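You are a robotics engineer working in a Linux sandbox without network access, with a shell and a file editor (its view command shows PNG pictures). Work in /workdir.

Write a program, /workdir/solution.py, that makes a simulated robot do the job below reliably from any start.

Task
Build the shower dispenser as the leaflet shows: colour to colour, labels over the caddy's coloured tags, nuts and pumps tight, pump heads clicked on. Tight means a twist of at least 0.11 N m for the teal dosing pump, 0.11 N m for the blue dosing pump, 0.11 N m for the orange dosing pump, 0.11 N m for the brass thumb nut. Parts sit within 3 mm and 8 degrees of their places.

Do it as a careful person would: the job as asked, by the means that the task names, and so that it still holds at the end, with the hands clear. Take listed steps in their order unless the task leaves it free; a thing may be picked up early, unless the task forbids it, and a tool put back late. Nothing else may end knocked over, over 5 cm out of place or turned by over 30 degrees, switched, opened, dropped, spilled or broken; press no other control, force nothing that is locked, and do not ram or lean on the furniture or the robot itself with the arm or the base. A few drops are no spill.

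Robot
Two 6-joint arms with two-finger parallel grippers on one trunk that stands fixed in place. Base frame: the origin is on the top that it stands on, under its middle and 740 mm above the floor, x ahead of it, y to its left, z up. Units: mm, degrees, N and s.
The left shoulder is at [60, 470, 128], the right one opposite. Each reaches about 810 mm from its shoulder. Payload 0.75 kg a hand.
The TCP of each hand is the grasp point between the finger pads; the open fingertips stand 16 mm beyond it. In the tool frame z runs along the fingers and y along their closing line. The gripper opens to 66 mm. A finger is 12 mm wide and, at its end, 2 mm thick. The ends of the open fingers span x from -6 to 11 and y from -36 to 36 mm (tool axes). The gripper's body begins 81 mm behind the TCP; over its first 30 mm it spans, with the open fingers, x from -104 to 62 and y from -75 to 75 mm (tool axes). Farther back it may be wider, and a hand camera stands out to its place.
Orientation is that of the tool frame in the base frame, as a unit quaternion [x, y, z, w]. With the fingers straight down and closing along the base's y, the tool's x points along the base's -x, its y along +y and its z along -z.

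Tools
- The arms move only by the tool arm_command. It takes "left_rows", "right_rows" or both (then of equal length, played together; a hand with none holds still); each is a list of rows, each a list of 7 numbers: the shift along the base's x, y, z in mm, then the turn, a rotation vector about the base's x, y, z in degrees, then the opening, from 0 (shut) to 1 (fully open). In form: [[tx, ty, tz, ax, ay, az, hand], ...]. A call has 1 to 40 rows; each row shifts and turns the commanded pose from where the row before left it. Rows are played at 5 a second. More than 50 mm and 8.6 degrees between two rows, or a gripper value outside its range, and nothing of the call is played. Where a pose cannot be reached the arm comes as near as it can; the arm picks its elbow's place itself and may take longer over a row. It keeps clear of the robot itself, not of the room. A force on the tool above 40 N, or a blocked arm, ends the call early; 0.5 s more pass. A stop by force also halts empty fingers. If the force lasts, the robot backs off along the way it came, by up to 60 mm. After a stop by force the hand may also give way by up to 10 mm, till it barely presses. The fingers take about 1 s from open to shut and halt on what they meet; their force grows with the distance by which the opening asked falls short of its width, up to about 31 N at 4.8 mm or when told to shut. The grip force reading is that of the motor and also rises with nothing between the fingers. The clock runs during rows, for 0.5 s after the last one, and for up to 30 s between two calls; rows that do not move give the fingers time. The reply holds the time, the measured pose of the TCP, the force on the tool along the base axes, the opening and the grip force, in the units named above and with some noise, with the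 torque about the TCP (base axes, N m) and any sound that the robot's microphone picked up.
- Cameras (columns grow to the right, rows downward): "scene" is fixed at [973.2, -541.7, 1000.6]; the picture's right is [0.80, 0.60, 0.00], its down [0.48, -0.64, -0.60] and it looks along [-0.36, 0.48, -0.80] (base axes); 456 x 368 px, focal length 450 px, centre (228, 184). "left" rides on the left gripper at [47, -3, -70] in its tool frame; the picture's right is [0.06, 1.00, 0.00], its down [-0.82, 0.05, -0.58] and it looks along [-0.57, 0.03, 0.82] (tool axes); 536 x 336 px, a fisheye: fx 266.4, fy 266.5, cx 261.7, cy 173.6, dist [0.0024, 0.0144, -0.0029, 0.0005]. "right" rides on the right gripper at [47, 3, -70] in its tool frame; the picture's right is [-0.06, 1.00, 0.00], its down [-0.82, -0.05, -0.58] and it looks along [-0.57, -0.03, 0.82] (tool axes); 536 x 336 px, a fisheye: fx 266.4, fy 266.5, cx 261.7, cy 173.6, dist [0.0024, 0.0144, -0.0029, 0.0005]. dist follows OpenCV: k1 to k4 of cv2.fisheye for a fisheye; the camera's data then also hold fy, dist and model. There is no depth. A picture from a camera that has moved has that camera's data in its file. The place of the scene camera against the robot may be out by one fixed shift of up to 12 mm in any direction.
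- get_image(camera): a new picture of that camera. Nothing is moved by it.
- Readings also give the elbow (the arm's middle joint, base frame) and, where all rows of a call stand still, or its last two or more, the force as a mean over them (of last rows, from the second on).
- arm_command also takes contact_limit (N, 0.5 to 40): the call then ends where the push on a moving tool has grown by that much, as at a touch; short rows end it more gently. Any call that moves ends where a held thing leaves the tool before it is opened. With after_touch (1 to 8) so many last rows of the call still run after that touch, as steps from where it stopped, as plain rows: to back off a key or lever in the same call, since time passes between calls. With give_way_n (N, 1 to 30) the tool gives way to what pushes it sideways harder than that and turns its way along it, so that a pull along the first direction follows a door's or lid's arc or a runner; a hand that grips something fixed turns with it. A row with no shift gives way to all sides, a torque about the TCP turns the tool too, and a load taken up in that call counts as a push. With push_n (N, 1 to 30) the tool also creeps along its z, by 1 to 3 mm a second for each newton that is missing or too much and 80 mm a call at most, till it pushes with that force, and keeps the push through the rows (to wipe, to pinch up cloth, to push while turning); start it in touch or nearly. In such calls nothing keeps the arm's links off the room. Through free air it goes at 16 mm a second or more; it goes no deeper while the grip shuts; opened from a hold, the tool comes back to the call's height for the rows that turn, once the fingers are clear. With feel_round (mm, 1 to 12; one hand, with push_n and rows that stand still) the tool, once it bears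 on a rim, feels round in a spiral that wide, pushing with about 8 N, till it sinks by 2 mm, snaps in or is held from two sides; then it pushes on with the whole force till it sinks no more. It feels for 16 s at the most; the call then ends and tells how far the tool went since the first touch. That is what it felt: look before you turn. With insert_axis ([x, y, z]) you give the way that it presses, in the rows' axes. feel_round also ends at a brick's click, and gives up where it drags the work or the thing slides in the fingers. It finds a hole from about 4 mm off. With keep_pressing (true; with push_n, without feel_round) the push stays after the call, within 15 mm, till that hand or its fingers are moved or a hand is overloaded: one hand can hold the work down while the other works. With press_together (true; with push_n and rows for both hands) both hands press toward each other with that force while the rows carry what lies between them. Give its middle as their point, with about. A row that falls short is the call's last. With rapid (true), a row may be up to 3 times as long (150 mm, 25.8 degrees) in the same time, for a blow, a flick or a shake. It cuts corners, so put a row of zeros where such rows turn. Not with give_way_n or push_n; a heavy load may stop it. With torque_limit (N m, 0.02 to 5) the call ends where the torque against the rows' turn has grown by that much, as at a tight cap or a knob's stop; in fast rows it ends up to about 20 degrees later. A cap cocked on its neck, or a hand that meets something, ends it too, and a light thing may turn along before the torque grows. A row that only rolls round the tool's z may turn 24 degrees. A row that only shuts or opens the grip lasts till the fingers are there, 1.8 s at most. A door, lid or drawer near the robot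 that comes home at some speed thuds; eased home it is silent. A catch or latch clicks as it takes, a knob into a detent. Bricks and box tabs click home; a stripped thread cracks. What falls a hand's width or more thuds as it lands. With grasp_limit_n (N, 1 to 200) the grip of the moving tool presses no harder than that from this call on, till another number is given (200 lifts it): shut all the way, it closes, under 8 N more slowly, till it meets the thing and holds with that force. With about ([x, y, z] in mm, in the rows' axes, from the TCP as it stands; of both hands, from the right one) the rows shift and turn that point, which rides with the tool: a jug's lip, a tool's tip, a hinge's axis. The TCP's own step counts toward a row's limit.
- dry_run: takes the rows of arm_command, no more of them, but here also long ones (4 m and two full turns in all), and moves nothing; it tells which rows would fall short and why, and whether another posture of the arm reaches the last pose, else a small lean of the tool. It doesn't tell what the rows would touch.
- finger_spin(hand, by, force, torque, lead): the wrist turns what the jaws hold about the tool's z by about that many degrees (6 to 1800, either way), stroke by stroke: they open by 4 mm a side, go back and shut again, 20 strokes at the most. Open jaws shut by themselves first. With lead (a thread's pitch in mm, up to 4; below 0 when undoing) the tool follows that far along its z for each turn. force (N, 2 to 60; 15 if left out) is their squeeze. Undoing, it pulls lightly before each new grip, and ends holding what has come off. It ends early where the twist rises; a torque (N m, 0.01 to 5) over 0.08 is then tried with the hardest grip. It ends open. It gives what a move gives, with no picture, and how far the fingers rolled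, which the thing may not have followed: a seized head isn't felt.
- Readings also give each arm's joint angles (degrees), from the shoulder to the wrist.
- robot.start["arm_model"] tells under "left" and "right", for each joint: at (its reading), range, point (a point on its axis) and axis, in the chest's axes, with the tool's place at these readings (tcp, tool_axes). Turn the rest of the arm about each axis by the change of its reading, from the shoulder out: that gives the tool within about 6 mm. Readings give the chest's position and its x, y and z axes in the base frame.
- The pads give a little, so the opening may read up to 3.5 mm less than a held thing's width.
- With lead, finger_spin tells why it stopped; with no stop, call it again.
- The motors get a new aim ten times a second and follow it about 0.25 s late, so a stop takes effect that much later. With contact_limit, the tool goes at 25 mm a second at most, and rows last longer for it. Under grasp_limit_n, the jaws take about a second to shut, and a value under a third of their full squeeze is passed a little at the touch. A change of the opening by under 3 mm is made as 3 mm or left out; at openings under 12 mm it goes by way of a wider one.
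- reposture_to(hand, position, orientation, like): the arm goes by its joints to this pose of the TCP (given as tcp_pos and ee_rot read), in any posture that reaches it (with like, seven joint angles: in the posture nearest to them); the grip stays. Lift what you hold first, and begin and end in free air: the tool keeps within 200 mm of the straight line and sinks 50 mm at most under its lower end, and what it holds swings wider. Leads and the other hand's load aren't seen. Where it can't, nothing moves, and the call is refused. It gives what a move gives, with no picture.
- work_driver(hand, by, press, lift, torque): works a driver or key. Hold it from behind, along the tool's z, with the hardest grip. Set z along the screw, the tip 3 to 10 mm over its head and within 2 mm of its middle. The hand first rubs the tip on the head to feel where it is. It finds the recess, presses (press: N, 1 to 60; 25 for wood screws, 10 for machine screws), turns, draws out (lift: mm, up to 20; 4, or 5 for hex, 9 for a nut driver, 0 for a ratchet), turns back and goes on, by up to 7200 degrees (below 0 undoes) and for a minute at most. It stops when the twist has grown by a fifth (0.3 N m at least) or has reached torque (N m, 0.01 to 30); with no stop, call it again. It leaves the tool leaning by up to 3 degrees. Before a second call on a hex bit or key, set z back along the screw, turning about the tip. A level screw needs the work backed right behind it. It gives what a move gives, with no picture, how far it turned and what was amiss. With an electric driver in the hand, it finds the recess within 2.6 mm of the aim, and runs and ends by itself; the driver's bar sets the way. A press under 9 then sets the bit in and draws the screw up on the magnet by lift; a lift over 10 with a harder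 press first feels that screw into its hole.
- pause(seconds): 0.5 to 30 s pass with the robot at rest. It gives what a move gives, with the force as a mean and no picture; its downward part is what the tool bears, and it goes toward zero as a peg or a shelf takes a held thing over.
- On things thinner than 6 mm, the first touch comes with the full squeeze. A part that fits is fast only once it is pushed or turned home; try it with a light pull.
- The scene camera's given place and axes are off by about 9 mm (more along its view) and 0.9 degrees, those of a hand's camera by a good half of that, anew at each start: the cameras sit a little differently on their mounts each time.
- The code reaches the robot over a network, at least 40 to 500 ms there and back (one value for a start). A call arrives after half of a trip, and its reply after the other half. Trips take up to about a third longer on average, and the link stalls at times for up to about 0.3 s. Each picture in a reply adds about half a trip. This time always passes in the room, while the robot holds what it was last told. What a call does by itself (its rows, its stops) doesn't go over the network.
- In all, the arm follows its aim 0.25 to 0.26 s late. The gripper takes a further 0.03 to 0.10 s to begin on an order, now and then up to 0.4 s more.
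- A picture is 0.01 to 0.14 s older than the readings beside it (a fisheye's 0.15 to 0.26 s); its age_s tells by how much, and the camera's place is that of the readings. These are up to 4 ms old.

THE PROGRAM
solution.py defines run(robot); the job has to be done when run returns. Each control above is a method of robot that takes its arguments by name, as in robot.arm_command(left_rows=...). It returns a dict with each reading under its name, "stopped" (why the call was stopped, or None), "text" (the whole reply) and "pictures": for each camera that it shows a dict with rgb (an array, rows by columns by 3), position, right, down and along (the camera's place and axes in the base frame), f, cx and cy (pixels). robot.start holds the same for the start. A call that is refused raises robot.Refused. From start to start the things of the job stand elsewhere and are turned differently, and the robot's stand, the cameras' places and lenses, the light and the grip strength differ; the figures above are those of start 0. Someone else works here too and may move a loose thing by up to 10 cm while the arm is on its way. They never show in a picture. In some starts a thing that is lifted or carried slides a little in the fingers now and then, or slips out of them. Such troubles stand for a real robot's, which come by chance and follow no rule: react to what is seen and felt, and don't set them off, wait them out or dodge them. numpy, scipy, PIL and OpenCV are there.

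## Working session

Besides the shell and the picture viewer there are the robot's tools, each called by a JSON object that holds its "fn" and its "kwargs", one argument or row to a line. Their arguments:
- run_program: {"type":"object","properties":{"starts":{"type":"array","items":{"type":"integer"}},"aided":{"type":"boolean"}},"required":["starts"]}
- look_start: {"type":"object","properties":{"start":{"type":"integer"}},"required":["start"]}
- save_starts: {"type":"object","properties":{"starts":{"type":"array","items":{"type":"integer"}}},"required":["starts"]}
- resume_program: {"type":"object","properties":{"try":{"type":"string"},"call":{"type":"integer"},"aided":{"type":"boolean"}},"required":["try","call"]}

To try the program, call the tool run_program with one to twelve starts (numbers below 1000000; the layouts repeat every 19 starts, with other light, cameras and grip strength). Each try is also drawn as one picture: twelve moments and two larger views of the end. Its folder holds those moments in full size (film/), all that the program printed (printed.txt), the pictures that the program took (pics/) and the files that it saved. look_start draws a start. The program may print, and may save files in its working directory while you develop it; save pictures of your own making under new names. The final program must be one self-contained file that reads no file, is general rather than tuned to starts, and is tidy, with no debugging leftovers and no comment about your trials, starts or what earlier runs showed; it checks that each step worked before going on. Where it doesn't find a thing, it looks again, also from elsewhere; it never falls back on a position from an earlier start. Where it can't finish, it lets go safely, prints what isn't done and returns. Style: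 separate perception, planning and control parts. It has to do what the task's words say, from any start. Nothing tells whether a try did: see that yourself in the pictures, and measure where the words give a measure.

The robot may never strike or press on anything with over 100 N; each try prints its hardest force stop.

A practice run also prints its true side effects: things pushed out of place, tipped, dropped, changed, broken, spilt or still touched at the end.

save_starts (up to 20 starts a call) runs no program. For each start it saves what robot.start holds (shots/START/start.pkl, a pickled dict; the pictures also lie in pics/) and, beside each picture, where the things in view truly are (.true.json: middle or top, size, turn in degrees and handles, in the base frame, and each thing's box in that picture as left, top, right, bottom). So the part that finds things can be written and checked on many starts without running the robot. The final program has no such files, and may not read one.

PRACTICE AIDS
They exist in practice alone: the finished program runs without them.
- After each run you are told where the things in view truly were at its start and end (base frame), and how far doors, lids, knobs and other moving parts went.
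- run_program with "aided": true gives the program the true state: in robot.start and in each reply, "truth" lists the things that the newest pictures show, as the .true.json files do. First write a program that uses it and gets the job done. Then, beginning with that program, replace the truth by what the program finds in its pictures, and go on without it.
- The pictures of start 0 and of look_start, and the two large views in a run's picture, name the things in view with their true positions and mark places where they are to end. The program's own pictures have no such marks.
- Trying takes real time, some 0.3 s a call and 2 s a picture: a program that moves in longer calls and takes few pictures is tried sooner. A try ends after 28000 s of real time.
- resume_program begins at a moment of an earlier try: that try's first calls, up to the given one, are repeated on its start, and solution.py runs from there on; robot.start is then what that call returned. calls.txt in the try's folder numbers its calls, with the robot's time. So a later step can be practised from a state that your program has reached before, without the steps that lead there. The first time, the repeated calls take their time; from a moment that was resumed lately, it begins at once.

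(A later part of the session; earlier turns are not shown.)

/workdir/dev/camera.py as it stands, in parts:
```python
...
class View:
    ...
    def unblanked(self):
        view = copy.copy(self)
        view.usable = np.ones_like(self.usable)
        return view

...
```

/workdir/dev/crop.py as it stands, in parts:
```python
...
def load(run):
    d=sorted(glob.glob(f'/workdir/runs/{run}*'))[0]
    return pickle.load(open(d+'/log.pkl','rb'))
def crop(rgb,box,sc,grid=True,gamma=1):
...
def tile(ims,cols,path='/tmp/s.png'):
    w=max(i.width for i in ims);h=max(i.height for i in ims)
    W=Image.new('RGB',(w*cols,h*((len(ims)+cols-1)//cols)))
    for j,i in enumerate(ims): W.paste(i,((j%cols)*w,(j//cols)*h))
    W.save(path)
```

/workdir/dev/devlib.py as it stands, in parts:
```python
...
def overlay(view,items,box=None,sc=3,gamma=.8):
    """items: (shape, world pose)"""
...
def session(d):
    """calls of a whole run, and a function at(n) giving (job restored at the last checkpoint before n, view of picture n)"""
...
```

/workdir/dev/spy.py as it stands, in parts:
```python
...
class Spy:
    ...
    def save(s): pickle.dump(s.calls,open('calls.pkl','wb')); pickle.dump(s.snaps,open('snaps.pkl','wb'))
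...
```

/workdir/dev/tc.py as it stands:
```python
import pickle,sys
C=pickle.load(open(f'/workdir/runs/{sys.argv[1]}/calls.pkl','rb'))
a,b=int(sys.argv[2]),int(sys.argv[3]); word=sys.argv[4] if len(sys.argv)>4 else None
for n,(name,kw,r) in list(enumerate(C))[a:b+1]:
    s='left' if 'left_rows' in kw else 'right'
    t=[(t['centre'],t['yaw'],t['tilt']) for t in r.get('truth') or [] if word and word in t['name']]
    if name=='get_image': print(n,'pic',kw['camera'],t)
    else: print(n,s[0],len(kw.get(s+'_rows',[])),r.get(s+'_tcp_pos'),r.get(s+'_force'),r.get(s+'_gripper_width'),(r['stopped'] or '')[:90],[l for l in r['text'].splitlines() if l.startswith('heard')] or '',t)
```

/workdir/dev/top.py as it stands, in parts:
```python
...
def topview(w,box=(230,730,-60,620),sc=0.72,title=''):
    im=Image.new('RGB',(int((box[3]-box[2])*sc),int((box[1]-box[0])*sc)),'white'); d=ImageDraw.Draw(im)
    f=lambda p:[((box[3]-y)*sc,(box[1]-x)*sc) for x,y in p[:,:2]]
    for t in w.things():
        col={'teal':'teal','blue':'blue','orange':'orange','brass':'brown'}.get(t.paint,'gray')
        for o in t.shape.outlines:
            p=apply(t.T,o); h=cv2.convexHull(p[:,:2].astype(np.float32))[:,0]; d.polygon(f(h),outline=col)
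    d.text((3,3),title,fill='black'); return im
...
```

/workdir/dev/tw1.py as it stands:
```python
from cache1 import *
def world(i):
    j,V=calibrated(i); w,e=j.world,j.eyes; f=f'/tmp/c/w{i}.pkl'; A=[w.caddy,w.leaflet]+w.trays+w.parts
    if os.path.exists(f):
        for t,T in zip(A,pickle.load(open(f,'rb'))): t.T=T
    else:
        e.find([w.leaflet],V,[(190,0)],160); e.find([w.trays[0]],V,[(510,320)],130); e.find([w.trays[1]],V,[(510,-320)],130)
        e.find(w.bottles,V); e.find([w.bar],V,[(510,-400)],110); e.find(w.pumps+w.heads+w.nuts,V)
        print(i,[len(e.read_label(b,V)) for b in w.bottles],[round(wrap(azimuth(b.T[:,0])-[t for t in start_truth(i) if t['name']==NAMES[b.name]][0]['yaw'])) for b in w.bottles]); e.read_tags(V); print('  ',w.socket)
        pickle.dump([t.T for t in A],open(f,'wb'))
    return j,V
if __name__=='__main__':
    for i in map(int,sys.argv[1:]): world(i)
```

{"fn": "run_program", "kwargs": {
  "starts": [11,8,4,0],
  "aided": true
}}

```text
start 11: the program ran to its end; ended at 1590 s after 668 calls; force stops 0; side effects: none; picture: runs/027_start11/film.png
truly, at the start (base frame, mm): dispenser caddy middle [462.0, -5.0, 64.0], turned 78.0 degrees; teal pump bottle middle [576.0, -303.0, 65.0], turned 90.0 degrees; blue pump bottle middle [494.0, -303.0, 65.0], turned 90.0 degrees; orange pump bottle middle [412.0, -303.0, 65.0], turned 90.0 degrees; locking bar middle [505.0, -423.0, 19.0], turned 180.0 degrees; teal dosing pump middle [403.0, 255.0, 19.0], turned -22.0 degrees; teal pump head middle [515.0, 254.0, 13.0], turned 90.0 degrees; blue dosing pump middle [653.0, 148.0, 15.0], turned 145.0 degrees; blue pump head middle [478.0, 314.0, 13.0], turned -173.0 degrees; orange dosing pump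 middle [587.0, 417.0, 19.0], turned 52.0 degrees; orange pump head middle [508.0, 402.0, 13.0], turned 39.0 degrees; brass thumb nut middle [585.0, 280.0, 12.0], turned 90.0 degrees; brass thumb nut middle [585.0, 360.0, 12.0], turned 90.0 degrees; dispenser leaflet middle [182.0, 7.0, 133.0], turned 94.0 degrees; pump parts tray middle [510.0, 320.0, 49.0], turned 90.0 degrees; pump bottle tray middle [505.0, -353.0, 8.0], turned 90.0 degrees
truly, at the end (base frame, mm): dispenser caddy middle [339.0, 30.0, 64.0], turned 88.0 degrees; teal pump bottle middle [337.0, -36.0, 70.0], turned 87.0 degrees; blue pump bottle middle [339.0, 30.0, 70.0], turned 86.0 degrees; orange pump bottle middle [342.0, 96.0, 70.0], turned 87.0 degrees; locking bar middle [339.0, 31.0, 113.0], turned -93.0 degrees; teal dosing pump middle [403.0, 255.0, 20.0], turned -23.0 degrees; teal pump head middle [515.0, 254.0, 13.0], turned 90.0 degrees; blue dosing pump middle [339.0, 30.0, 93.0], turned -78.0 degrees; blue pump head middle [477.0, 314.0, 13.0], turned -173.0 degrees; orange dosing pump middle [342.0, 96.0, 93.0], turned 86.0 degrees; orange pump head middle [507.0, 402.0, 13.0], turned 39.0 degrees; brass thumb nut middle [344.0, 148.0, 124.0], turned -178.0 degrees; brass thumb nut middle [334.0, -88.0, 124.0], turned 29.0 degrees; pump parts tray middle [510.0, 320.0, 49.0], turned 90.0 degrees; pump bottle tray middle [505.0, -353.0, 8.0], turned 90.0 degrees
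Setback: the left arm did not arrive.
Setback: the fingers missed the second nut.
Setback: the left arm cannot reach along that line.
Setback: there is no way to take the teal pump to its place.
Setback: there is no way to take the teal pump to its place.
Setback: there is no way to take the teal pump to its place.
Setback: there is no way to take the teal pump to its place.
~~~~~~~~^^^^^^^^^^^^^^^^^^^^^^^^^^
  File "solution.py", line 2338, in put_on
    arm, local = self.bring(part, (x, 0, mount.loose), mount.rise)
                 ~~~~~~~~~~^^^^^^^^^^^^^^^^^^^^^^^^^^^^^^^^^^^^^^^
  File "solution.py", line 2267, in bring
    raise Setback(f"there is no way to take the {part.name} to its place")
<run_path>.Setback: there is no way to take the teal pump to its place

Not done: teal pump, teal pump head, blue pump head, orange pump head.

start 8: the program ran to its end; ended at 1329 s after 601 calls; force stops 0; side effects: none; picture: runs/027_start8/film.png
truly, at the start (base frame, mm): dispenser caddy middle [449.0, -5.0, 64.0], turned 77.0 degrees; teal pump bottle middle [612.0, -295.0, 65.0], turned 82.0 degrees; blue pump bottle middle [531.0, -284.0, 65.0], turned 82.0 degrees; orange pump bottle middle [450.0, -272.0, 65.0], turned 82.0 degrees; locking bar middle [526.0, -404.0, 19.0], turned 172.0 degrees; teal dosing pump middle [684.0, 80.0, 15.0], turned 77.0 degrees; teal pump head middle [530.0, 260.0, 13.0], turned 92.0 degrees; blue dosing pump middle [653.0, 395.0, 19.0], turned -25.0 degrees; blue pump head middle [474.0, 358.0, 13.0], turned -18.0 degrees; orange dosing pump middle [538.0, 449.0, 15.0], turned 44.0 degrees; orange pump head middle [525.0, 392.0, 13.0], turned 92.0 degrees; brass thumb nut middle [598.0, 288.0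, 12.0], turned 92.0 degrees; brass thumb nut middle [596.0, 368.0, 12.0], turned 92.0 degrees; dispenser leaflet middle [191.0, -53.0, 133.0], turned 97.0 degrees; pump parts tray middle [522.0, 326.0, 49.0], turned 92.0 degrees
truly, at the end (base frame, mm): dispenser caddy middle [354.0, 46.0, 64.0], turned 89.0 degrees; teal pump bottle middle [353.0, -20.0, 70.0], turned 89.0 degrees; blue pump bottle middle [354.0, 46.0, 70.0], turned 88.0 degrees; orange pump bottle middle [355.0, 112.0, 70.0], turned 88.0 degrees; locking bar middle [353.0, 46.0, 113.0], turned 89.0 degrees; teal dosing pump middle [684.0, 80.0, 15.0], turned 77.0 degrees; teal pump head middle [530.0, 260.0, 13.0], turned 92.0 degrees; blue dosing pump middle [354.0, 46.0, 93.0], turned 4.0 degrees; blue pump head middle [474.0, 358.0, 13.0], turned -18.0 degrees; orange dosing pump middle [355.0, 112.0, 93.0], turned 147.0 degrees; orange pump head middle [525.0, 392.0, 13.0], turned 92.0 degrees; brass thumb nut middle [353.0, -72.0, 124.0], turned 41.0 degrees; brass thumb nut middle [355.0, 164.0, 124.0], turned -121.0 degrees; pump parts tray middle [522.0, 326.0, 49.0], turned 92.0 degrees; pump bottle tray middle [536.0, -335.0, 8.0], turned 82.0 degrees
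Setback: the teal pump is not where it was.
Setback: the teal pump is not where it was.
Setback: the teal pump is not where it was.
Setback: the teal pump is not where it was.
Setback: the teal pump is not where it was.
e 2233, in set_aside
    self.pick(part, hold)
    ~~~~~~~~~^^^^^^^^^^^^
  File "solution.py", line 2152, in pick
    self.grasp(part, hold, 0.35 if part.proof > 0.5 else 0.25)
    ~~~~~~~~~~^^^^^^^^^^^^^^^^^^^^^^^^^^^^^^^^^^^^^^^^^^^^^^^^
  File "solution.py", line 2128, in grasp
    raise Setback(f"the {part.name} is not where it was", part)
<run_path>.Setback: the teal pump is not where it was

Not done: teal pump, teal pump head, blue pump head, orange pump head.

start 4: the program ran to its end; ended at 1195 s after 573 calls; force stops 0; side effects: none; picture: runs/027_start4/film.png
truly, at the start (base frame, mm): dispenser caddy middle [485.0, 0.0, 64.0], turned 90.0 degrees; teal pump bottle middle [580.0, -270.0, 65.0], turned 90.0 degrees; blue pump bottle middle [498.0, -301.0, 65.0], turned 169.0 degrees; orange pump bottle middle [416.0, -270.0, 65.0], turned 90.0 degrees; locking bar middle [510.0, -390.0, 19.0], turned 180.0 degrees; teal dosing pump middle [692.0, 209.0, 13.0], turned 57.0 degrees; teal pump head middle [515.0, 254.0, 13.0], turned 90.0 degrees; blue dosing pump middle [641.0, 310.0, 19.0], turned 133.0 degrees; blue pump head middle [463.0, 353.0, 13.0], turned -12.0 degrees; orange dosing pump middle [553.0, 196.0, 15.0], turned -134.0 degrees; orange pump head middle [515.0, 386.0, 13.0], turned 90.0 degrees; brass thumb nut middle [585.0, 280.0, 12.0], turned 90.0 degrees; brass thumb nut middle [585.0, 360.0, 12.0], turned 90.0 degrees; dispenser leaflet middle [180.0, 0.0, 133.0], turned 90.0 degrees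; pump parts tray middle [510.0, 320.0, 49.0], turned 90.0 degrees; pump bottle tray middle [510.0, -320.0, 8.0], turned 90.0 degrees
truly, at the end (base frame, mm): dispenser caddy middle [334.0, 32.0, 64.0], turned 87.0 degrees; teal pump bottle middle [330.0, -34.0, 70.0], turned 87.0 degrees; blue pump bottle middle [334.0, 32.0, 70.0], turned 87.0 degrees; orange pump bottle middle [337.0, 98.0, 70.0], turned 87.0 degrees; locking bar middle [333.0, 32.0, 113.0], turned 87.0 degrees; teal dosing pump middle [692.0, 208.0, 13.0], turned 57.0 degrees; teal pump head middle [516.0, 254.0, 13.0], turned 90.0 degrees; blue dosing pump middle [641.0, 310.0, 20.0], turned 134.0 degrees; blue pump head middle [463.0, 353.0, 13.0], turned -12.0 degrees; orange dosing pump middle [553.0, 196.0, 15.0], turned -134.0 degrees; orange pump head middle [516.0, 386.0, 13.0], turned 90.0 degrees; brass thumb nut middle [327.0, -86.0, 126.0], turned 60.0 degrees; brass thumb nut middle [340.0, 150.0, 124.0], turned 164.0 degrees; pump parts tray middle [510.0, 320.0, 49.0], turned 90.0 degrees; pump bottle tray middle [510.0, -320.0, 8.0], turned 90.0 degrees
Setback: the first nut binds before it is down.
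Setback: the first nut binds before it is down.
Setback: the first nut binds before it is down.
Setback: the first nut binds before it is down.
Setback: the first nut binds before it is down.
Setback: the caddy does not show past the hand.
, line 2542, in attempt
    action(*arguments)
    ~~~~~~^^^^^^^^^^^^
  File "solution.py", line 2552, in work_on
    action(thing)
    ~~~~~~^^^^^^^
  File "solution.py", line 2509, in fit
    self.tighten(part)
    ~~~~~~~~~~~~^^^^^^
  File "solution.py", line 2422, in tighten
    raise Setback(f"the {part.name} binds before it is down")
<run_path>.Setback: the first nut binds before it is down

Not done: teal pump, blue pump, orange pump, teal pump head, blue pump head, orange pump head, first nut.

start 0: the program ran to its end; ended at 1535 s after 780 calls; force stops 0; side effects: none; picture: runs/027_start0/film.png
truly, at the start (base frame, mm): dispenser caddy middle [489.0, 51.0, 64.0], turned 79.0 degrees; teal pump bottle middle [588.0, -236.0, 65.0], turned 80.0 degrees; blue pump bottle middle [507.0, -221.0, 65.0], turned 80.0 degrees; orange pump bottle middle [427.0, -206.0, 65.0], turned 80.0 degrees; locking bar middle [497.0, -341.0, 19.0], turned 170.0 degrees; teal dosing pump middle [459.0, 558.0, 15.0], turned 58.0 degrees; teal pump head middle [508.0, 314.0, 13.0], turned 92.0 degrees; blue dosing pump middle [414.0, 271.0, 25.0], turned 87.0 degrees; blue pump head middle [464.0, 378.0, 13.0], turned -140.0 degrees; orange dosing pump middle [324.0, 250.0, 15.0], turned 55.0 degrees; orange pump head middle [513.0, 441.0, 13.0], turned -89.0 degrees; brass thumb nut middle [577.0, 342.0, 12.0], turned 92.0 degrees; brass thumb nut middle [574.0, 422.0, 12.0], turned 92.0 degrees; pump parts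 tray middle [501.0, 380.0, 49.0], turned 92.0 degrees; dispenser leaflet middle [180.0, 50.0, 133.0], turned 92.0 degrees; pump bottle tray middle [510.0, -273.0, 8.0], turned 80.0 degrees
truly, at the end (base frame, mm): dispenser caddy middle [332.0, 40.0, 64.0], turned 86.0 degrees; teal pump bottle middle [327.0, -25.0, 70.0], turned 86.0 degrees; blue pump bottle middle [332.0, 40.0, 70.0], turned 86.0 degrees; orange pump bottle middle [336.0, 106.0, 70.0], turned 85.0 degrees; locking bar middle [333.0, 41.0, 113.0], turned -94.0 degrees; teal dosing pump middle [327.0, -25.0, 93.0], turned -96.0 degrees; teal pump head middle [337.0, -29.0, 157.0], turned 72.0 degrees; blue dosing pump middle [332.0, 40.0, 93.0], turned -22.0 degrees; blue pump head middle [342.0, 40.0, 156.0], turned 87.0 degrees; orange dosing pump middle [336.0, 106.0, 93.0], turned 116.0 degrees; orange pump head middle [347.0, 105.0, 156.0], turned 86.0 degrees; brass thumb nut middle [324.0, -78.0, 124.0], turned 126.0 degrees; brass thumb nut middle [340.0, 158.0, 124.0], turned 163.0 degrees; pump parts tray middle [502.0, 379.0, 49.0], turned 92.0 degrees; pump bottle tray middle [510.0, -273.0, 8.0], turned 80.0 degrees
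Setback: the blue pump did not stay where it was put.
The dispenser is built.
```

```bash
cd /workdir/runs; grep -v "stroke\|CHECKPOINT" 027_start0/log.txt | cut -c1-190 | sed 's/ caddy \[.*//' | sed -n '/plan teal pump head/,$p'; echo; grep -c . 027_*/log.txt; grep -h "surveyed\|arms\|caddy to\|clear" 027_*/log.txt | cut -c1-150
```

```text
#655 plan teal pump head 39 inf 9.15 None (left 23 [500.0 180.0])
#657 seen teal pump head left True [2.4 -0.5 0.1 -0.2 -0.0 0.2] 0.63
#659 arrived [1.3 0.6 -0.1 -0.0 0.1 0.0]
#662 gripped [0.4 -0.4 -2.2 -0.5 0.6 0.4] 21.80 23
#664 load True [0.4 -0.3 -2.6 0.1 -0.1 0.7] (0.72 0.64) 21.80
#667 set down [-0.7 -3.1 0.5 0.1 0.1 -0.2]
#671 lies [-0.8 -3.9 -0.4 -0.1 0.2 -0.1] 0.59
#671 plan teal pump head 63 4.64 inf (left 23 [-0.1 -0.3 -0.9]) None
#673 seen teal pump head left True [0.4 0.6 -0.2 -0.0 0.0 0.4] 0.69
#675 arrived [0.8 0.7 2.2 -0.2 0.2 0.1]
#676 gripped [0.3 0.3 1.9 -0.0 0.1 -0.2] 21.80 23
#678 plan teal pump head 1 0.00 inf (left 23.30 [-0.1 -0.3 -0.9]) None
#683 lookout [-17.3 10.0 0.0] True [-0.3 1.2 -1.1 -0.1 -0.2 0.1] 0.45
#688 settled 2 [0.6 -0.2 1.8 -0.9 -0.6 0.0] || true [-66.4  -0.4 162. ] yaw 0 tilt 1
#698 pushed 27.00 [2.0 -6.9 24.6] heard: snap [-4.8 2.3 -24.4 2.8 1.9 0.2]
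#699 snap? heard: snap [0.0 0.0 0.0] || true [-65.6   1.7 148. ] yaw -14 tilt 5
#704 inspect teal pump head 1 True [-66.6 1.2 150.3] -14.67 0.46 || true [-68.5   0.5 148. ] yaw -14 tilt 5
#704 plan blue pump head 11 5.14 inf (left 23 [0.2 -0.3 -0.9]) None
#706 seen blue pump head left True [1.7 -1.1 -0.2 0.0 0.0 1.2] 0.54
#708 arrived [0.8 0.3 4.2 -0.2 -0.3 0.3]
#711 gripped [-0.2 0.5 -0.6 -0.2 -0.0 0.1] 21.80 23
#713 plan blue pump head 1 0.15 inf (left 23.30 [0.2 -0.3 -0.9]) None
#717 lookout [-17.3 -10.0 0.0] True [-0.0 -0.4 -0.2 -0.0 0.1 -0.1] 0.36
#722 settled 2 [-0.1 0.2 0.8 0.1 -0.3 0.1] || true [  0.8  -0.7 161. ] yaw 1 tilt 0
#730 pushed 21.00 [3.1 -4.2 23.8] heard: snap [-0.8 -0.5 -8.3 0.3 0.9 0.1]
#731 snap? heard: snap [0.0 0.0 0.0] || true [  0.7   0.3 147. ] yaw 0 tilt 0
#736 inspect blue pump head 1 True [-0.0 1.3 150.1] 0.22 0.52 || true [  0.7   0.3 147. ] yaw 1 tilt 0
#736 plan orange pump head 52 1.97 inf (left 23 [0.0 0.0 -1.0]) None
#738 seen orange pump head left True [1.0 -0.9 -0.2 -0.1 -0.0 -0.1] 0.58
#740 arrived [-0.2 0.8 -0.5 -0.1 0.2 0.3]
#741 gripped [-0.9 1.4 -2.0 -0.2 0.2 0.2] 21.40 23
#743 plan orange pump head 1 0.00 inf (left 22.90 [-0.0 -0.0 -1.0]) None
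#745 load True [1.0 0.1 -2.6 0.1 0.5 3.6] (0.59 0.55) 21.10
#747 lookout [-17.3 -10.0 0.0] True [0.5 -0.5 0.6 0.0 -0.0 0.0] 0.47
#756 settled 5 [-1.2 0.1 -2.5 0.4 0.7 -0.2] || true [ 65.9  -0.1 158. ] yaw 0 tilt 1
#761 pushed 12.00 [0.6 -0.2 18.3] heard: snap [-0.0 -0.0 -6.3 0.5 0.3 0.0]
#762 snap? heard: snap [0.0 0.0 0.0] || true [ 65.9  -0.1 147. ] yaw 0 tilt 1
#767 inspect orange pump head 1 True [66.4 -0.2 147.4] 0.46 0.41 || true [ 65.9  -0.1 147. ] yaw 0 tilt 1
#767 DONE
#769 end teal bottle || true [-65.2   0.5   9. ] yaw 0 tilt 0
#770 end blue bottle || true [0. 0. 9.] yaw 0 tilt 0
#771 end orange bottle || true [66.1  0.6  9. ] yaw -1 tilt 0
#772 end locking bar || true [  1.1  -0.9 110. ] yaw -180 tilt 0
#773 end teal pump || true [-65.2   0.5 116.8] yaw 178 tilt 0
#774 end blue pump || true [  0.    0.  116.8] yaw -108 tilt 0
#775 end orange pump || true [ 66.1   0.6 116.8] yaw 30 tilt 0
#776 end teal pump head || true [-68.5   0.5 148. ] yaw -14 tilt 3
#777 end blue pump head || true [  0.7   0.3 147. ] yaw 1 tilt 0
#778 end orange pump head || true [ 65.9  -0.1 147. ] yaw 0 tilt 1
#779 end first nut || true [-118.3   -0.3  116. ] yaw 40 tilt 0
#780 end second nut || true [118.3   0.3 116. ] yaw 77 tilt 0

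027_start0/log.txt:250
027_start11/log.txt:218
027_start4/log.txt:174
027_start8/log.txt:221
#45 arms [8, 6]
#45 surveyed [('teal pump', np.float64(0.38))]
#45 caddy to [346.0 32.0] 90.00 [] ['blue pump'] 2.02
#45 clear blue pump 33.87 (left 32.40 [300.0 351.0])
#71 caddy to [346.0 32.0] 90.00 [] [] 2.02
#45 arms [8, 7]
#45 surveyed []
#47 caddy to [354.0 24.0] 90.00 [] [] 7.28
#45 arms [8, 6]
#45 surveyed []
#50 caddy to [338.0 40.0] 90.00 [] [] 0.55
#45 arms [7, 7]
#45 surveyed []
#47 caddy to [354.0 40.0] 90.00 [] [] 6.34
```

```bash
cd /workdir/dev; python tc.py 027_start0 688 700 "teal pump head" | cut -c1-170; cd ../runs; echo; sed -n '/CHECKPOINT locking bar/,$p' 027_start4/log.txt | cut -c1-170 | sed 's/ caddy \[.*//' | awk '/stroke/{n++; if(n>14 && n<=30 && $0 !~ /True/) next} {print}' | head -75
```

```text
688 pic scene [([338.0, -27.0, 171.0], 86.0, 1)]
689 l 40 [325.2, -19.2, 174.0] [0.5, -2.5, 1.2] 21.8   [([339.0, -25.0, 165.0], 86.0, 2)]
690 l 3 [325.4, -19.0, 172.9] [1.5, -6.3, 8.6] 21.8   [([339.0, -25.0, 164.0], 86.0, 2)]
691 l 3 [324.9, -18.3, 172.5] [0.5, -0.7, 8.9] 21.8   [([338.0, -24.0, 164.0], 86.0, 1)]
692 l 3 [324.9, -18.0, 172.5] [-0.4, 1.3, 12.7] 21.8   [([338.0, -24.0, 164.0], 86.0, 1)]
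693 l 3 [324.9, -18.0, 172.4] [2.1, -4.5, 16.7] 21.8   [([338.0, -24.0, 164.0], 86.0, 1)]
694 l 3 [324.8, -18.1, 172.4] [1.3, -4.7, 20.2] 21.8   [([338.0, -24.0, 164.0], 86.0, 1)]
695 l 3 [323.0, -18.2, 164.0] [0.9, -3.7, 21.1] 21.8   [([336.0, -25.0, 162.0], 82.0, 14)]
696 l 3 [321.3, -17.3, 156.2] [-0.4, -1.9, 19.8] 20.5   [([336.0, -26.0, 161.0], 72.0, 8)]
697 l 3 [321.2, -17.3, 155.9] [2.4, -3.0, 22.9] 20.5   [([336.0, -26.0, 160.0], 72.0, 8)]
698 l 3 [320.5, -16.8, 149.9] [2.0, -6.9, 24.6] 20.1  ['heard: snap'] [([336.0, -26.0, 157.0], 72.0, 5)]
699 pic scene [([336.0, -26.0, 157.0], 72.0, 5)]
700 l 5 [320.3, -16.8, 149.9] [1.1, -4.7, 3.2] 20.1   [([336.0, -26.0, 157.0], 72.0, 5)]

#185 CHECKPOINT locking bar t 426.00 cpu 54
#185 plan first nut 16 24.42 inf (left 25.60 [0.3 -0.2 -0.9]) None
#188 seen first nut left True [-1.3 0.0 0.2 -0.1 -0.1 0.0] 0.70
#190 arrived [0.8 -0.2 -0.3 0.0 -0.2 -0.1]
#191 gripped [0.9 -0.1 -0.2 0.0 -0.3 -0.1] 24.80 25.60
#193 plan first nut 1 12.00 inf (left 26.30 [0.3 -0.2 -0.9]) None
#195 load True [0.7 -0.0 3.2 0.0 0.5 0.8] (0.81 0.33) 24.80
#197 lookout [10.0 17.3 0.0] False [0.0 0.0 0.0 0.0 0.0 0.0] 0.17
#199 lookout [-20.0 0.0 0.0] True [1.4 0.9 -0.5 -0.2 -0.2 -0.5] 0.27
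#204 settled 2 [0.5 0.6 -5.2 0.4 -0.0 -0.1] || true [-118.    -1.1  126. ] yaw -54 tilt 1
#207 below? 6.92 3.20 [4.8 3.2] 4.20 || true [-114.9   -5.   128. ] yaw -53 tilt 3
#211 lookout [10.0 17.3 0.0] True [-0.1 -0.2 0.5 0.1 -0.2 0.1] 0.30
#216 settled 0 [-0.2 -0.6 -0.6 -0.3 -0.2 0.1] || true [-118.     0.9  131. ] yaw -54 tilt 3
#219 below? 1.44 3.20 [-3.1 1.8] 0.30 || true [-118.     0.9  122. ] yaw -54 tilt 0
#224 inspect first nut 1 True [-117.5 2.6 122.6] 0.00 0.35 || true [-118.     0.9  122. ] yaw -54 tilt 0
#233 stroke z 123.98 [0.7 0.7] 0.67 1 299.78 False 0.08 24.90 
#243 stroke z 122.44 [0.2 0.4] 0.60 5 299.31 False 0.12 25.20 
#249 stroke z 121.84 [-3.0 -0.5] 0.61 1 299.83 False 0.10 24.80 
#255 stroke z 120.79 [-4.7 -0.8] 0.59 0 299.75 False 0.12 25.10 
#261 stroke z 119.79 [-1.5 -0.3] 0.61 1 299.18 False 0.09 25.20 
#269 stroke z 118.39 [-1.4 -1.0] 0.61 3 191.34 True -0.23 24.60 
#276 stroke z 118.81 [-2.3 -0.2] 0.64 2 4.62 True -0.23 24.90 
#283 stroke z 118.83 [-1.1 0.0] 0.72 2 -299.84 False -0.10 24.80 
#288 inspect first nut 1 True [-117.8 -1.1 118.1] -0.00 0.72 || true [-117.4   -0.2  118. ] yaw -7 tilt 0
#288 SETBACK the first nut binds before it is down
#306 stroke z 120.22 [0.5 0.8] 0.65 2 292.33 True -0.26 24.90 
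#313 stroke z 119.86 [0.2 -0.1] 0.67 2 5.71 True -0.20 24.80 
#320 stroke z 119.22 [0.6 0.9] 0.73 2 -299.11 False -0.09 24.80 
#325 inspect first nut 1 True [-118.1 -0.9 118.2] 0.00 0.71 || true [-118.2   -0.2  118. ] yaw -9 tilt 0
#325 SETBACK the first nut binds before it is down
#343 stroke z 120.16 [0.4 0.9] 0.65 2 299.71 False 0.21 24.90 
#349 stroke z 118.73 [0.5 0.3] 0.60 1 22.37 True -0.23 24.80 
#355 stroke z 119.31 [0.1 -0.3] 0.72 1 5.14 True -0.16 25.20 
#367 inspect first nut 1 True [-118.4 -0.9 118.3] 0.00 0.71 || true [-118.2   -0.2  118. ] yaw -26 tilt 0
#367 SETBACK the first nut binds before it is down
#385 stroke z 120.42 [0.8 1.2] 0.66 2 293.66 True -0.23 24.80 
#392 stroke z 119.72 [0.1 -0.5] 0.71 1 1.68 True -0.23 25.10 
#404 inspect first nut 1 True [-118.2 -1.1 118.2] 0.00 0.71 || true [-118.2   -0.2  118. ] yaw -26 tilt 0
#404 SETBACK the first nut binds before it is down
#421 stroke z 120.05 [1.0 0.9] 0.68 1 275.09 True -0.24 24.80 
#428 stroke z 119.53 [-2.3 -1.5] 0.69 1 25.16 True -0.25 24.90 
#441 inspect first nut 1 True [-118.1 -0.8 118.4] 0.00 0.71 || true [-118.3   -0.3  118. ] yaw -26 tilt 0
#441 SETBACK the first nut binds before it is down
#449 plan second nut 112 2.92 inf (left 25.60 [0.0 -0.0 -1.0]) None
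#451 seen second nut left True [-0.4 -0.5 -0.1 0.0 -0.1 0.0] 0.70
#453 arrived [0.0 0.7 -1.3 0.1 -0.0 -0.2]
#454 gripped [-0.1 0.1 -2.6 -0.0 -0.1 -0.1] 24.90 25.60
#456 load True [0.0 0.1 -1.9 0.3 -0.1 -2.1] (0.74 0.62) 24.90
#456 plan second nut 1 0.00 inf (left 26.40 [-0.0 0.0 -1.0]) None
#460 lookout [-10.0 17.3 0.0] False [0.0 0.0 0.0 0.0 0.0 0.0] 0.05
#462 lookout [-20.0 0.0 25.0] False [0.0 0.0 0.0 0.0 0.0 0.0] 0.10
#464 lookout [0.0 20.0 0.0] False [0.0 0.0 0.0 0.0 0.0 0.0] 0.11
#464 SETBACK the caddy does not show past the hand
#474 plan second nut 1 0.00 inf (left 26.40 [0.0 0.0 -1.0]) None
#479 lookout [0.0 20.0 0.0] False [0.0 0.0 0.0 0.0 0.0 0.0] 0.13
#481 lookout [-10.0 17.3 0.0] False [0.0 0.0 0.0 0.0 0.0 0.0] -0.03
#483 lookout [17.3 10.0 0.0] False [0.0 0.0 0.0 0.0 0.0 0.0] 0.09
#488 settled 2 [-0.2 0.2 -2.6 0.4 -0.2 0.0] || true [119.3   0.3 130. ] yaw 85 tilt 1
#491 below? -0.15 3.20 [-2.0 -1.2] 10.60 || true [118.2  -0.8 122. ] yaw 83 tilt 0
#496 inspect second nut 1 True [119.8 -1.3 120.9] 0.00 0.69 || true [118.2  -0.8 122. ] yaw 83 tilt 0
#549 stroke z 117.69 [-0.1 -0.1] 0.72 1 74.50 True -0.19 24.80 
#554 stroke z 117.41 [-0.5 0.5] 0.71 0 20.18 True -0.22 24.80 
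#555 last 2191.56 0.35
#560 inspect second nut 1 True [118.5 -1.0 116.9] -0.00 0.69 || true [118.2   0.2 116. ] yaw 77 tilt 0
#560 CHECKPOINT second nut t 1189.30 cpu 78
#560 Traceback (most recent call last):
  File "solution.py", line 2683, in run
    try: j.build(); note('DONE')
         ~~~~~~~^^
  File "solution.py", line 2590, in build
    self.persist(self.fit, [part for part in parts if not part.done])
    ~~~~~~~~~~~~^^^^^^^^^^^^^^^^^^^^^^^^^^^^^^^^^^^^^^^^^^^^^^^^^^^^^
  File "solution.py", line 2579, in persist
    raise failure
  File "solution.py", line 2542, in attempt
```

```bash
cd /workdir/dev; python - <<'EOF'
import pickle
C=pickle.load(open('/workdir/runs/027_start4/calls.pkl','rb'))
last=None
for n,(name,kw,r) in enumerate(C):
    if 165<n<330 or 490<n<560:
        t=[(t['name'][:5],t['centre'][2],t['yaw'],t['tilt']) for t in r.get('truth') or [] if ('nut' in t['name'] and t['centre'][2]>100 and (t['centre'][1]<0)==(n<400)) or 'bar' in t['name']]
        if t!=last and t and (name=='get_image' or 'torque_limit' in kw): print(n,name[:3],t); last=t
print([t for t in C[288][2]['truth'] if 'bar' in t['name'] or 'nut' in t['name']])
EOF
cd ../runs; grep -h " last " 02[3-7]*/log.txt | awk '{printf "%s ", $3}'; echo; sed -n '/plan locking bar/,/CHECKPOINT locking bar/p' 027_start4/log.txt | cut -c1-170
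```

```text
166 get [('locki', 153.0, 90.0, 1)]
168 get [('locki', 157.0, 90.0, 1)]
173 get [('locki', 139.0, 90.0, 1)]
175 get [('locki', 123.0, 90.0, 4)]
178 get [('locki', 122.0, 90.0, 4)]
184 get [('locki', 122.0, 90.0, 5)]
195 get [('locki', 122.0, 90.0, 5), ('brass', 157.0, 35.0, 1)]
197 get [('locki', 122.0, 90.0, 5), ('brass', 146.0, 36.0, 0)]
199 get [('locki', 122.0, 90.0, 5), ('brass', 154.0, 36.0, 0)]
204 get [('locki', 122.0, 90.0, 5), ('brass', 134.0, 35.0, 1)]
206 get [('locki', 122.0, 90.0, 5), ('brass', 136.0, 36.0, 3)]
209 get [('locki', 122.0, 90.0, 5), ('brass', 156.0, 36.0, 3)]
211 get [('locki', 122.0, 90.0, 5), ('brass', 145.0, 35.0, 2)]
216 get [('locki', 122.0, 90.0, 5), ('brass', 139.0, 35.0, 3)]
218 get [('locki', 122.0, 89.0, 5), ('brass', 130.0, 35.0, 0)]
233 arm [('locki', 122.0, 89.0, 5), ('brass', 129.0, 95.0, 0)]
243 arm [('locki', 122.0, 88.0, 5), ('brass', 128.0, 156.0, 0)]
249 arm [('locki', 122.0, 87.0, 6), ('brass', 127.0, -143.0, 0)]
255 arm [('locki', 122.0, 87.0, 6), ('brass', 126.0, -83.0, 0)]
261 arm [('locki', 122.0, 87.0, 6), ('brass', 125.0, -21.0, 0)]
269 arm [('locki', 122.0, 86.0, 4), ('brass', 125.0, 154.0, 0)]
276 arm [('locki', 122.0, 86.0, 4), ('brass', 125.0, 149.0, 0)]
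283 arm [('locki', 122.0, 86.0, 7), ('brass', 126.0, 78.0, 0)]
306 arm [('locki', 122.0, 86.0, 4), ('brass', 125.0, 147.0, 0)]
320 arm [('locki', 122.0, 87.0, 7), ('brass', 126.0, 78.0, 0)]
491 get [('locki', 113.0, 87.0, 0), ('brass', 130.0, 170.0, 0)]
504 arm [('locki', 113.0, 87.0, 0), ('brass', 129.0, -130.0, 0)]
510 arm [('locki', 113.0, 87.0, 0), ('brass', 128.0, -69.0, 0)]
516 arm [('locki', 113.0, 86.0, 0), ('brass', 127.0, -9.0, 0)]
525 arm [('locki', 113.0, 87.0, 0), ('brass', 126.0, 52.0, 0)]
530 arm [('locki', 113.0, 87.0, 0), ('brass', 125.0, 113.0, 0)]
536 arm [('locki', 113.0, 87.0, 0), ('brass', 125.0, 173.0, 0)]
542 arm [('locki', 113.0, 87.0, 0), ('brass', 124.0, -126.0, 0)]
549 arm [('locki', 113.0, 87.0, 0), ('brass', 124.0, 169.0, 0)]
552 get [('locki', 113.0, 87.0, 0), ('brass', 124.0, 170.0, 0)]
554 arm [('locki', 113.0, 87.0, 0), ('brass', 124.0, 165.0, 0)]
559 get [('locki', 113.0, 87.0, 0), ('brass', 124.0, 164.0, 0)]
[{'name': 'locking bar', 'centre': [330.0, 33.0, 122.0], 'size': [262.0, 44.0, 6.0], 'yaw': 86.0, 'tilt': 7, 'foot_top_z': [107.0, 136.0]}, {'name': 'brass thumb nut', 'centre': [322.0, -84.0, 126.0], 'size': [26.0, 26.0, 16.0], 'yaw': 78.0, 'tilt': 0, 'foot_top_z': [118.0, 134.0]}, {'name': 'brass thumb nut', 'centre': [585.0, 360.0, 12.0], 'size': [26.0, 26.0, 16.0], 'yaw': 90.0, 'tilt': 0, 'foot_top_z': [4.0, 20.0]}]
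2187.28 2174.46 724.17 722.34 731.04 2173.52 2233.26 742.85 721.34 732.53 2174.38 2176.77 2182.48 2185.54 2194.70 730.26 730.53 1059.69 2183.44 2197.27 722.93 736.29 2191.56 2198.19 2198.87 780.79 724.13 
#156 plan locking bar 7 11.50 inf (right 44 [-0.3 0.0 -0.9]) None
#159 seen locking bar right True [0.0 0.0 0.6 0.2 0.3 -0.0] 0.44
#161 arrived [0.5 -0.9 1.0 0.1 0.1 -0.1]
#162 gripped [-0.6 -0.2 1.3 0.1 -0.1 0.2] 43.30 44
#164 plan locking bar 1 4.53 inf (right 44.80 [-0.4 -0.0 -0.9]) None
#166 load True [-1.1 0.1 2.4 0.9 1.0 0.4] (0.68 0.67) 43.30
#168 load True [0.4 -0.0 -2.5 -0.5 -0.7 -0.2] (0.66 0.62) 43.30
#168 lookout [40.0 0.0 0.0] True [-0.8 -1.0 -0.5 0.2 0.2 -0.2] 0.35
#173 settled 2 [-0.1 0.5 0.6 0.0 0.1 0.0] || true [  0.   1. 136.] yaw 0 tilt 1 caddy [341.0, 36.0] 90.0
#176 below? 9.63 14.50 [-3.0 0.4 -1.2 0.4] 3.30 || true [ -0.   2. 120.] yaw 1 tilt 4 caddy [341.0, 36.0] 89.0
#179 below? 9.42 4 [-2.6 0.3 -1.2 0.4] 14.10 || true [ -0.   2. 119.] yaw 1 tilt 4 caddy [341.0, 36.0] 89.0
#185 inspect locking bar 1 True [-1.7 1.5 111.4] 0.94 0.45 || true [ -0.   2. 119.] yaw 1 tilt 5 caddy [341.0, 36.0] 89.0
#185 CHECKPOINT locking bar t 426.00 cpu 54
```

```bash
cd /workdir/runs; for s in 0 4 8 11; do echo "== $s"; grep "settled\|below?\|CHECKPOINT\|SETBACK" 027_start$s/log.txt | sed 's/ caddy \[.*//' | awk '/settled/{split($0,a,"\\|\\| true"); printf " S%s", a[2]} /below/{split($0,a,"\\|\\| true"); printf " %s(%.0f/%.0f)", ($3<$4?"ok":"NO"), $3,$4; if($3>=$4) printf "%s", a[2]} /CHECKPOINT/{print " -> " $3,$4} /SETBACK/{printf " SB"}' | tr -s ' ' | grep " S\[\| S \[" | cut -c1-330; done
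```

```text
== 0
 S [-68. 0. 31.] yaw 0 tilt 0 ok(10/15) ok(0/4) -> teal bottle
 S [ 0. 0. 32.] yaw 1 tilt 1 NO(20/15) [-1. 0. 27.] yaw 2 tilt 1 S [ 2. 0. 29.] yaw -1 tilt 0 ok(15/15) ok(2/4) -> blue bottle
 S [65. -1. 29.] yaw 0 tilt 0 ok(11/15) ok(1/4) -> orange bottle
 S [ 1. 1. 136.] yaw -180 tilt 1 ok(6/14) ok(1/4) -> locking bar
 S [-119. 0. 134.] yaw 49 tilt 1 ok(-1/3) -> first nut
 S [118.1 -0.9 135. ] yaw 89 tilt 1 ok(-2/3) -> second nut
 ok(59/78) S [-65. 0. 135.8] yaw 178 tilt 1 ok(-2/4) -> teal pump
 ok(57/78) S [ 1. -1. 129.8] yaw -108 tilt 0 ok(-1/4) -> blue pump
 ok(56/78) S [ 65.1 -0.6 134.8] yaw -31 tilt 0 ok(-0/4) -> orange pump
 S [-66.4 -0.4 162. ] yaw 0 tilt 1 -> teal pump
 S [ 0.8 -0.7 161. ] yaw 1 tilt 0 -> blue pump
 S [ 65.9 -0.1 158. ] yaw 0 tilt 1 -> orange pump
== 4
 S [-66. 0. 28.] yaw -1 tilt 0 ok(10/15) ok(1/4) -> teal bottle
 S [ 0. -1. 27.] yaw 0 tilt 0 ok(13/15) ok(2/4) -> blue bottle
 S [65. 0. 32.] yaw 0 tilt 1 ok(15/15) ok(0/4) -> orange bottle
 S [ 0. 1. 136.] yaw 0 tilt 1 ok(10/14) NO(9/4) [ -0. 2. 119.] yaw 1 tilt 4 -> locking bar
 S [-118. -1.1 126. ] yaw -54 tilt 1 NO(7/3) [-114.9 -5. 128. ] yaw -53 tilt 3 S [-118. 0.9 131. ] yaw -54 tilt 3 ok(1/3) SB SB SB SB SB SB S [119.3 0.3 130. ] yaw 85 tilt 1 ok(-0/3) -> second nut
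== 8
 S [-67. -1. 32.] yaw 1 tilt 0 ok(7/15) ok(1/4) -> teal bottle
 S [-1. 0. 33.] yaw 1 tilt 1 ok(9/15) ok(-0/4) -> blue bottle
 S [68. -1. 31.] yaw 0 tilt 0 ok(7/15) ok(-1/4) -> orange bottle
 S [ 0. 0. 138.] yaw 0 tilt 2 NO(22/14) [ 4. -1. 132.] yaw 1 tilt 2 S [ 0. 1. 135.] yaw 0 tilt 1 ok(10/14) ok(2/4) -> locking bar
 S [-117. 2. 131.] yaw -39 tilt 1 ok(0/3) -> first nut
 S [119. 2.1 133. ] yaw 159 tilt 0 ok(-1/3) -> second nut
 SB ok(58/78) S [ 0. 1. 135.8] yaw -28 tilt 0 ok(0/4) -> blue pump
 ok(58/78) S [ 67. 0.2 133.8] yaw 58 tilt 1 ok(-1/4) -> orange pump
== 11
 S [-66. 0. 33.] yaw 0 tilt 0 ok(7/15) ok(-0/4) -> teal bottle
 S [ 0. -2. 33.] yaw 0 tilt 1 ok(15/15) ok(2/4) -> blue bottle
 S [67. 0. 31.] yaw 0 tilt 0 NO(20/15) [73. -1. 28.] yaw -1 tilt 3 S [67. -1. 28.] yaw -2 tilt 2 NO(22/15) [69. -1. 28.] yaw 0 tilt 4 S [64. 1. 31.] yaw 0 tilt 1 ok(10/15) ok(1/4) SB -> orange bottle
 S [ 0. -1. 132.] yaw -180 tilt 0 ok(9/14) ok(4/4) -> locking bar
 S [-118. 0. 128.] yaw -40 tilt 1 NO(5/3) [-121. 1. 128.] yaw -39 tilt 1 S [-116. 2. 132.] yaw -39 tilt 1 ok(-1/3) -> first nut
 SB S [119.1 1.2 137. ] yaw 103 tilt 0 ok(-3/3) -> second nut
 SB ok(58/78) S [ -1. -0.1 135.8] yaw -165 tilt 1 ok(-0/4) -> blue pump
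 ok(57/78) S [ 66.1 0.5 133.8] yaw 0 tilt 1 ok(-1/4) -> orange pump
```

```bash
cd /workdir/runs; grep -B3 -A3 "SETBACK" 027_start11/log.txt | grep -v stroke | cut -c1-170 | head -50; grep -B2 -A1 SETBACK 027_start8/log.txt | cut -c1-170 | head -24
```

```text
#179 below? 9.59 15.30 [-0.5 -1.8] 2.00 || true [66.  0. 18.] yaw -1 tilt 1 caddy [346.0, 24.0] 90.0
#182 below? 0.92 4 [2.2 2.4] 7.90 || true [67. -1.  9.] yaw 0 tilt 1 caddy [346.0, 24.0] 90.0
#187 inspect orange bottle 1 True [67.4 0.1 8.9] -0.29 0.44 || true [66.  0.  9.] yaw 0 tilt 0 caddy [346.0, 24.0] 90.0
#189 SETBACK the left arm did not arrive
#199 label 2.00
#199 CHECKPOINT orange bottle t 517.80 cpu 58
#199 plan locking bar 8 12.88 inf (right 44 [0.3 0.0 -0.9]) None
--
#351 seen second nut left True [0.2 0.2 -0.1 0.1 -0.2 0.0] 0.71
#353 arrived [2.9 -0.8 2.0 -0.2 -0.6 0.2]
#355 gripped [-1.3 0.6 -2.1 0.2 0.4 0.1] 0.00 25.60
#356 SETBACK the fingers missed the second nut
#367 relocate second nut False 0.80 [621.7 340.6 11.8] [-0.0 0.0 1.0] || true [612.0, 342.0, 12.0] yaw 91.0 tilt 0
#367 plan second nut 73 4.35 inf (left 25.60 [0.2 0.1 -1.0]) None
#369 seen second nut left True [0.4 -0.1 -0.1 -0.1 0.2 -0.0] 0.73
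--
#458 CHECKPOINT second nut t 1099.60 cpu 66
#458 plan teal pump 1 inf 129.36 None (left 18.60 [304.5 397.2])
#460 seen teal pump left True [2.7 -0.2 -0.1 -1.1 0.0 6.5] 0.49
#460 SETBACK the left arm cannot reach along that line
#468 plan blue pump 20 inf 38.98 None (left 32.40 [500.0 9.0])
#470 seen blue pump left True [-0.7 -0.1 -0.0 -0.9 -1.1 -0.1] 0.61
#472 arrived [-0.2 0.5 -0.1 -0.1 -0.2 0.4]
--
#623 inspect orange pump 1 True [65.8 -0.3 118.1] -0.00 0.53 || true [ 66.1  -0.7 116.8] yaw -2 tilt 0 caddy [339.0, 30.0] 88.0
#623 CHECKPOINT orange pump t 1465.00 cpu 85
#623 plan teal pump 0 inf inf None None
#623 SETBACK there is no way to take the teal pump to its place
#631 plan teal pump 0 inf inf None None
#631 SETBACK there is no way to take the teal pump to its place
#639 plan teal pump 0 inf inf None None
#639 SETBACK there is no way to take the teal pump to its place
#647 plan teal pump 0 inf inf None None
#647 SETBACK there is no way to take the teal pump to its place
#655 Traceback (most recent call last):
  File "solution.py", line 2683, in run
    try: j.build(); note('DONE')
#405 plan teal pump 3 inf 52.86 None (left 18.60 [559.0 45.0])
#407 seen teal pump left False [0.0 0.0 0.0 0.0 0.0 0.0] 0.25
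#407 SETBACK the teal pump is not where it was
#416 relocate teal pump False 0.60 [674.5 46.5 15.8] [-0.2 -1.0 0.0] || true [684.0, 80.0, 15.0] yaw 77.0 tilt 88
--
#544 plan teal pump 4 inf 56.77 None (left 18.60 [559.0 0.0])
#546 seen teal pump left False [0.0 0.0 0.0 0.0 0.0 0.0] 0.29
#546 SETBACK the teal pump is not where it was
#555 relocate teal pump False 0.61 [674.5 46.4 15.9] [-0.2 -1.0 0.0] || true [684.0, 80.0, 15.0] yaw 77.0 tilt 88
#555 plan teal pump 4 inf 56.89 None (left 18.60 [559.0 0.0])
#557 seen teal pump left False [0.0 0.0 0.0 0.0 0.0 0.0] 0.30
#557 SETBACK the teal pump is not where it was
#566 relocate teal pump False 0.60 [674.1 46.5 16.1] [-0.2 -1.0 0.0] || true [684.0, 80.0, 15.0] yaw 77.0 tilt 88
#566 plan teal pump 4 inf 56.78 None (left 18.60 [559.0 0.0])
#568 seen teal pump left False [0.0 0.0 0.0 0.0 0.0 0.0] 0.32
#568 SETBACK the teal pump is not where it was
#577 relocate teal pump False 0.61 [674.5 46.3 15.8] [-0.2 -1.0 0.0] || true [684.0, 80.0, 15.0] yaw 77.0 tilt 88
#577 plan teal pump 4 inf 56.90 None (left 18.60 [559.0 0.0])
#579 seen teal pump left False [0.0 0.0 0.0 0.0 0.0 0.0] 0.31
#579 SETBACK the teal pump is not where it was
#588 relocate teal pump False 0.61 [674.7 46.2 15.5] [-0.2 -1.0 0.0] || true [684.0, 80.0, 15.0] yaw 77.0 tilt 88
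```

```bash
cd /workdir/dev; cat v1.py top.py tg5.py tg6.py; python v1.py 027_start11 460 && cp /tmp/s.png /tmp/s1.png; python v1.py 027_start8 407; python - <<'EOF'
from PIL import Image
a=Image.open('/tmp/s1.png'); b=Image.open('/tmp/s.png'); print(a.size,b.size)
a=a.crop(a.getbbox()); b=b.crop(b.getbbox())
im=Image.new('RGB',(a.width+b.width,max(a.height,b.height))); im.paste(a,(0,0)); im.paste(b,(a.width,0)); im.save('/tmp/s.png'); print(im.size)
EOF
```

```text
from devlib import *
import sys
def show(d,ns,sc=1,cols=3,over=True):
    C,at=session(d); ims=[]
    for n in ns:
        j,v=at(n); a=v.arm; it=[]
        if a is not None and a.load is not None and over: it=[(a.load.shape,v.camera@inv(a.model.mount())@a.grip)]
        if over: it+=[(t.shape,t.T) for t in j.world.things(a and a.load) if t is j.world.caddy or t.kind in PART_KINDS]
        im=overlay(v.unblanked(),it,None,sc); ImageDraw.Draw(im).text((3,3),str(n),fill='yellow'); ims.append(im)
    tile(ims,cols)
if __name__=='__main__': show(sys.argv[1],list(map(int,sys.argv[2:])),cols=2)
from tw1 import *
def topview(w,box=(230,730,-60,620),sc=0.72,title=''):
    im=Image.new('RGB',(int((box[3]-box[2])*sc),int((box[1]-box[0])*sc)),'white'); d=ImageDraw.Draw(im)
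    f=lambda p:[((box[3]-y)*sc,(box[1]-x)*sc) for x,y in p[:,:2]]
    for t in w.things():
        col={'teal':'teal','blue':'blue','orange':'orange','brass':'brown'}.get(t.paint,'gray')
        for o in t.shape.outlines:
            p=apply(t.T,o); h=cv2.convexHull(p[:,:2].astype(np.float32))[:,0]; d.polygon(f(h),outline=col)
    d.text((3,3),title,fill='black'); return im
if __name__=='__main__':
    tile([topview(world(int(i))[0].world,title=i) for i in sys.argv[1:]],3)
from tw1 import *
import collections
def prep(i,name):
    j,V=world(i); w=j.world; arms=j.arms
    if w.caddy.T[1,0]<0: w.caddy.T=w.caddy.T@pose(rz(180))
    f=f'/tmp/c/T{i}.pkl'
    if not os.path.exists(f): pickle.dump(caddy_places(arms,w)[0][1],open(f,'wb'))
    T=pickle.load(open(f,'rb')); w.put_caddy(T)
    seats=[(b,(x,0,8),40) for b,x in zip(w.bottles,SOCKETS)]+[(w.bar,(0,0,110),38)]+[(n,(x,0,122),28) for n,x in zip(w.nuts,STUDS)]+[(b,(x,0,123),105) for b,x in zip(w.pumps,SOCKETS)]+[(b,(x,0,153),26) for b,x in zip(w.heads,SOCKETS)]
    for p,seat,rise in seats:
        if p.name==name: return j,p,alike(T@pose(p=seat),p.kind.period),rise
        p.seat=np.array(seat)-(8*Z if p.kind in (NUT,PUMP) else 0); w.put_caddy(T)
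def why(i,name):
    j,p,A,rise=prep(i,name); w=j.world; around,withp=Room(w.placed(p)),Room(w.placed()); R=collections.Counter()
    for c,g in grasps(p.kind,p.T,w.floor(p.heart())):
        for arm in j.arms:
            T=p.T@g.G; k=(arm.side[0],g.width,round((g.G[2,3])/20))
            if reach_cost(arm,T)==NEVER: R[k+('reach',)]+=1; continue
            if reach_cost(arm,backed(T,STAND_OFF))==NEVER: R[k+('standoff',)]+=1; continue
            if access(arm,withp,T,g.width)[0]==NEVER: R[k+('access',)]+=1; continue
            R[k+('ok' if way_out(arm,around,T,g,p.shape)[0]<NEVER else 'out',)]+=1
    print(i,name,p.T[:3,3],p.T[:3,2],{k:v for k,v in R.items() if k[0]=='l'})
if __name__=='__main__':
    for i,n in ((8,'teal pump'),(11,'teal pump'),(0,'blue pump'),(2,'orange pump'),(5,'blue pump'),(14,'blue pump')): why(i,n)
from tg5 import *
for i,n in ((11,'teal pump'),):
    j,V=world(i); w=j.world; p=[t for t in w.parts if t.name==n][0]; withp=Room(w.placed()); arm=j.arms[0]
    print(p.T)
    for g in p.kind.grips:
        T=p.T@g.G
        if g.width==18.6 and 40<angle_between(T[:3,2],-Z)<75:
            o=g.width+9; gaps=[Room([(t.shape,t.T)],-99).hand_gap(T,o) for t in w.things()]; k=int(np.argmin(gaps))
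            print('  ',T[:3,2],'x up' if T[2,0]>0 else 'x dn',arm.model.rough_joints(T).round(),(float(reach_cost(arm,T))),w.things()[k].name,round(gaps[k],1),'table',round(Room([]).hand_gap(T,o),1),'fing',round(withp.gap(moved(T,finger_spheres(round(o)))),1),access(arm,withp,T,g.width)) if T[0,2]>0 else 0
(1072, 336) (1072, 336)
(1072, 336)
```

```bash
cd /workdir/dev; python - <<'EOF'
from v1 import *
from top import topview
ims=[]
for d,n,box in (('027_start11',460,(230,640,80,560)),('027_start8',407,(380,790,-150,330))):
    C,at=session(d); j,v=at(n)
    ims.append(overlay(v.unblanked(),[(t.shape,t.T) for t in j.world.pumps[:1]],None,1)); ims.append(topview(j.world,box,0.82))
tile(ims,2)
EOF
```

```text
(no output)
```

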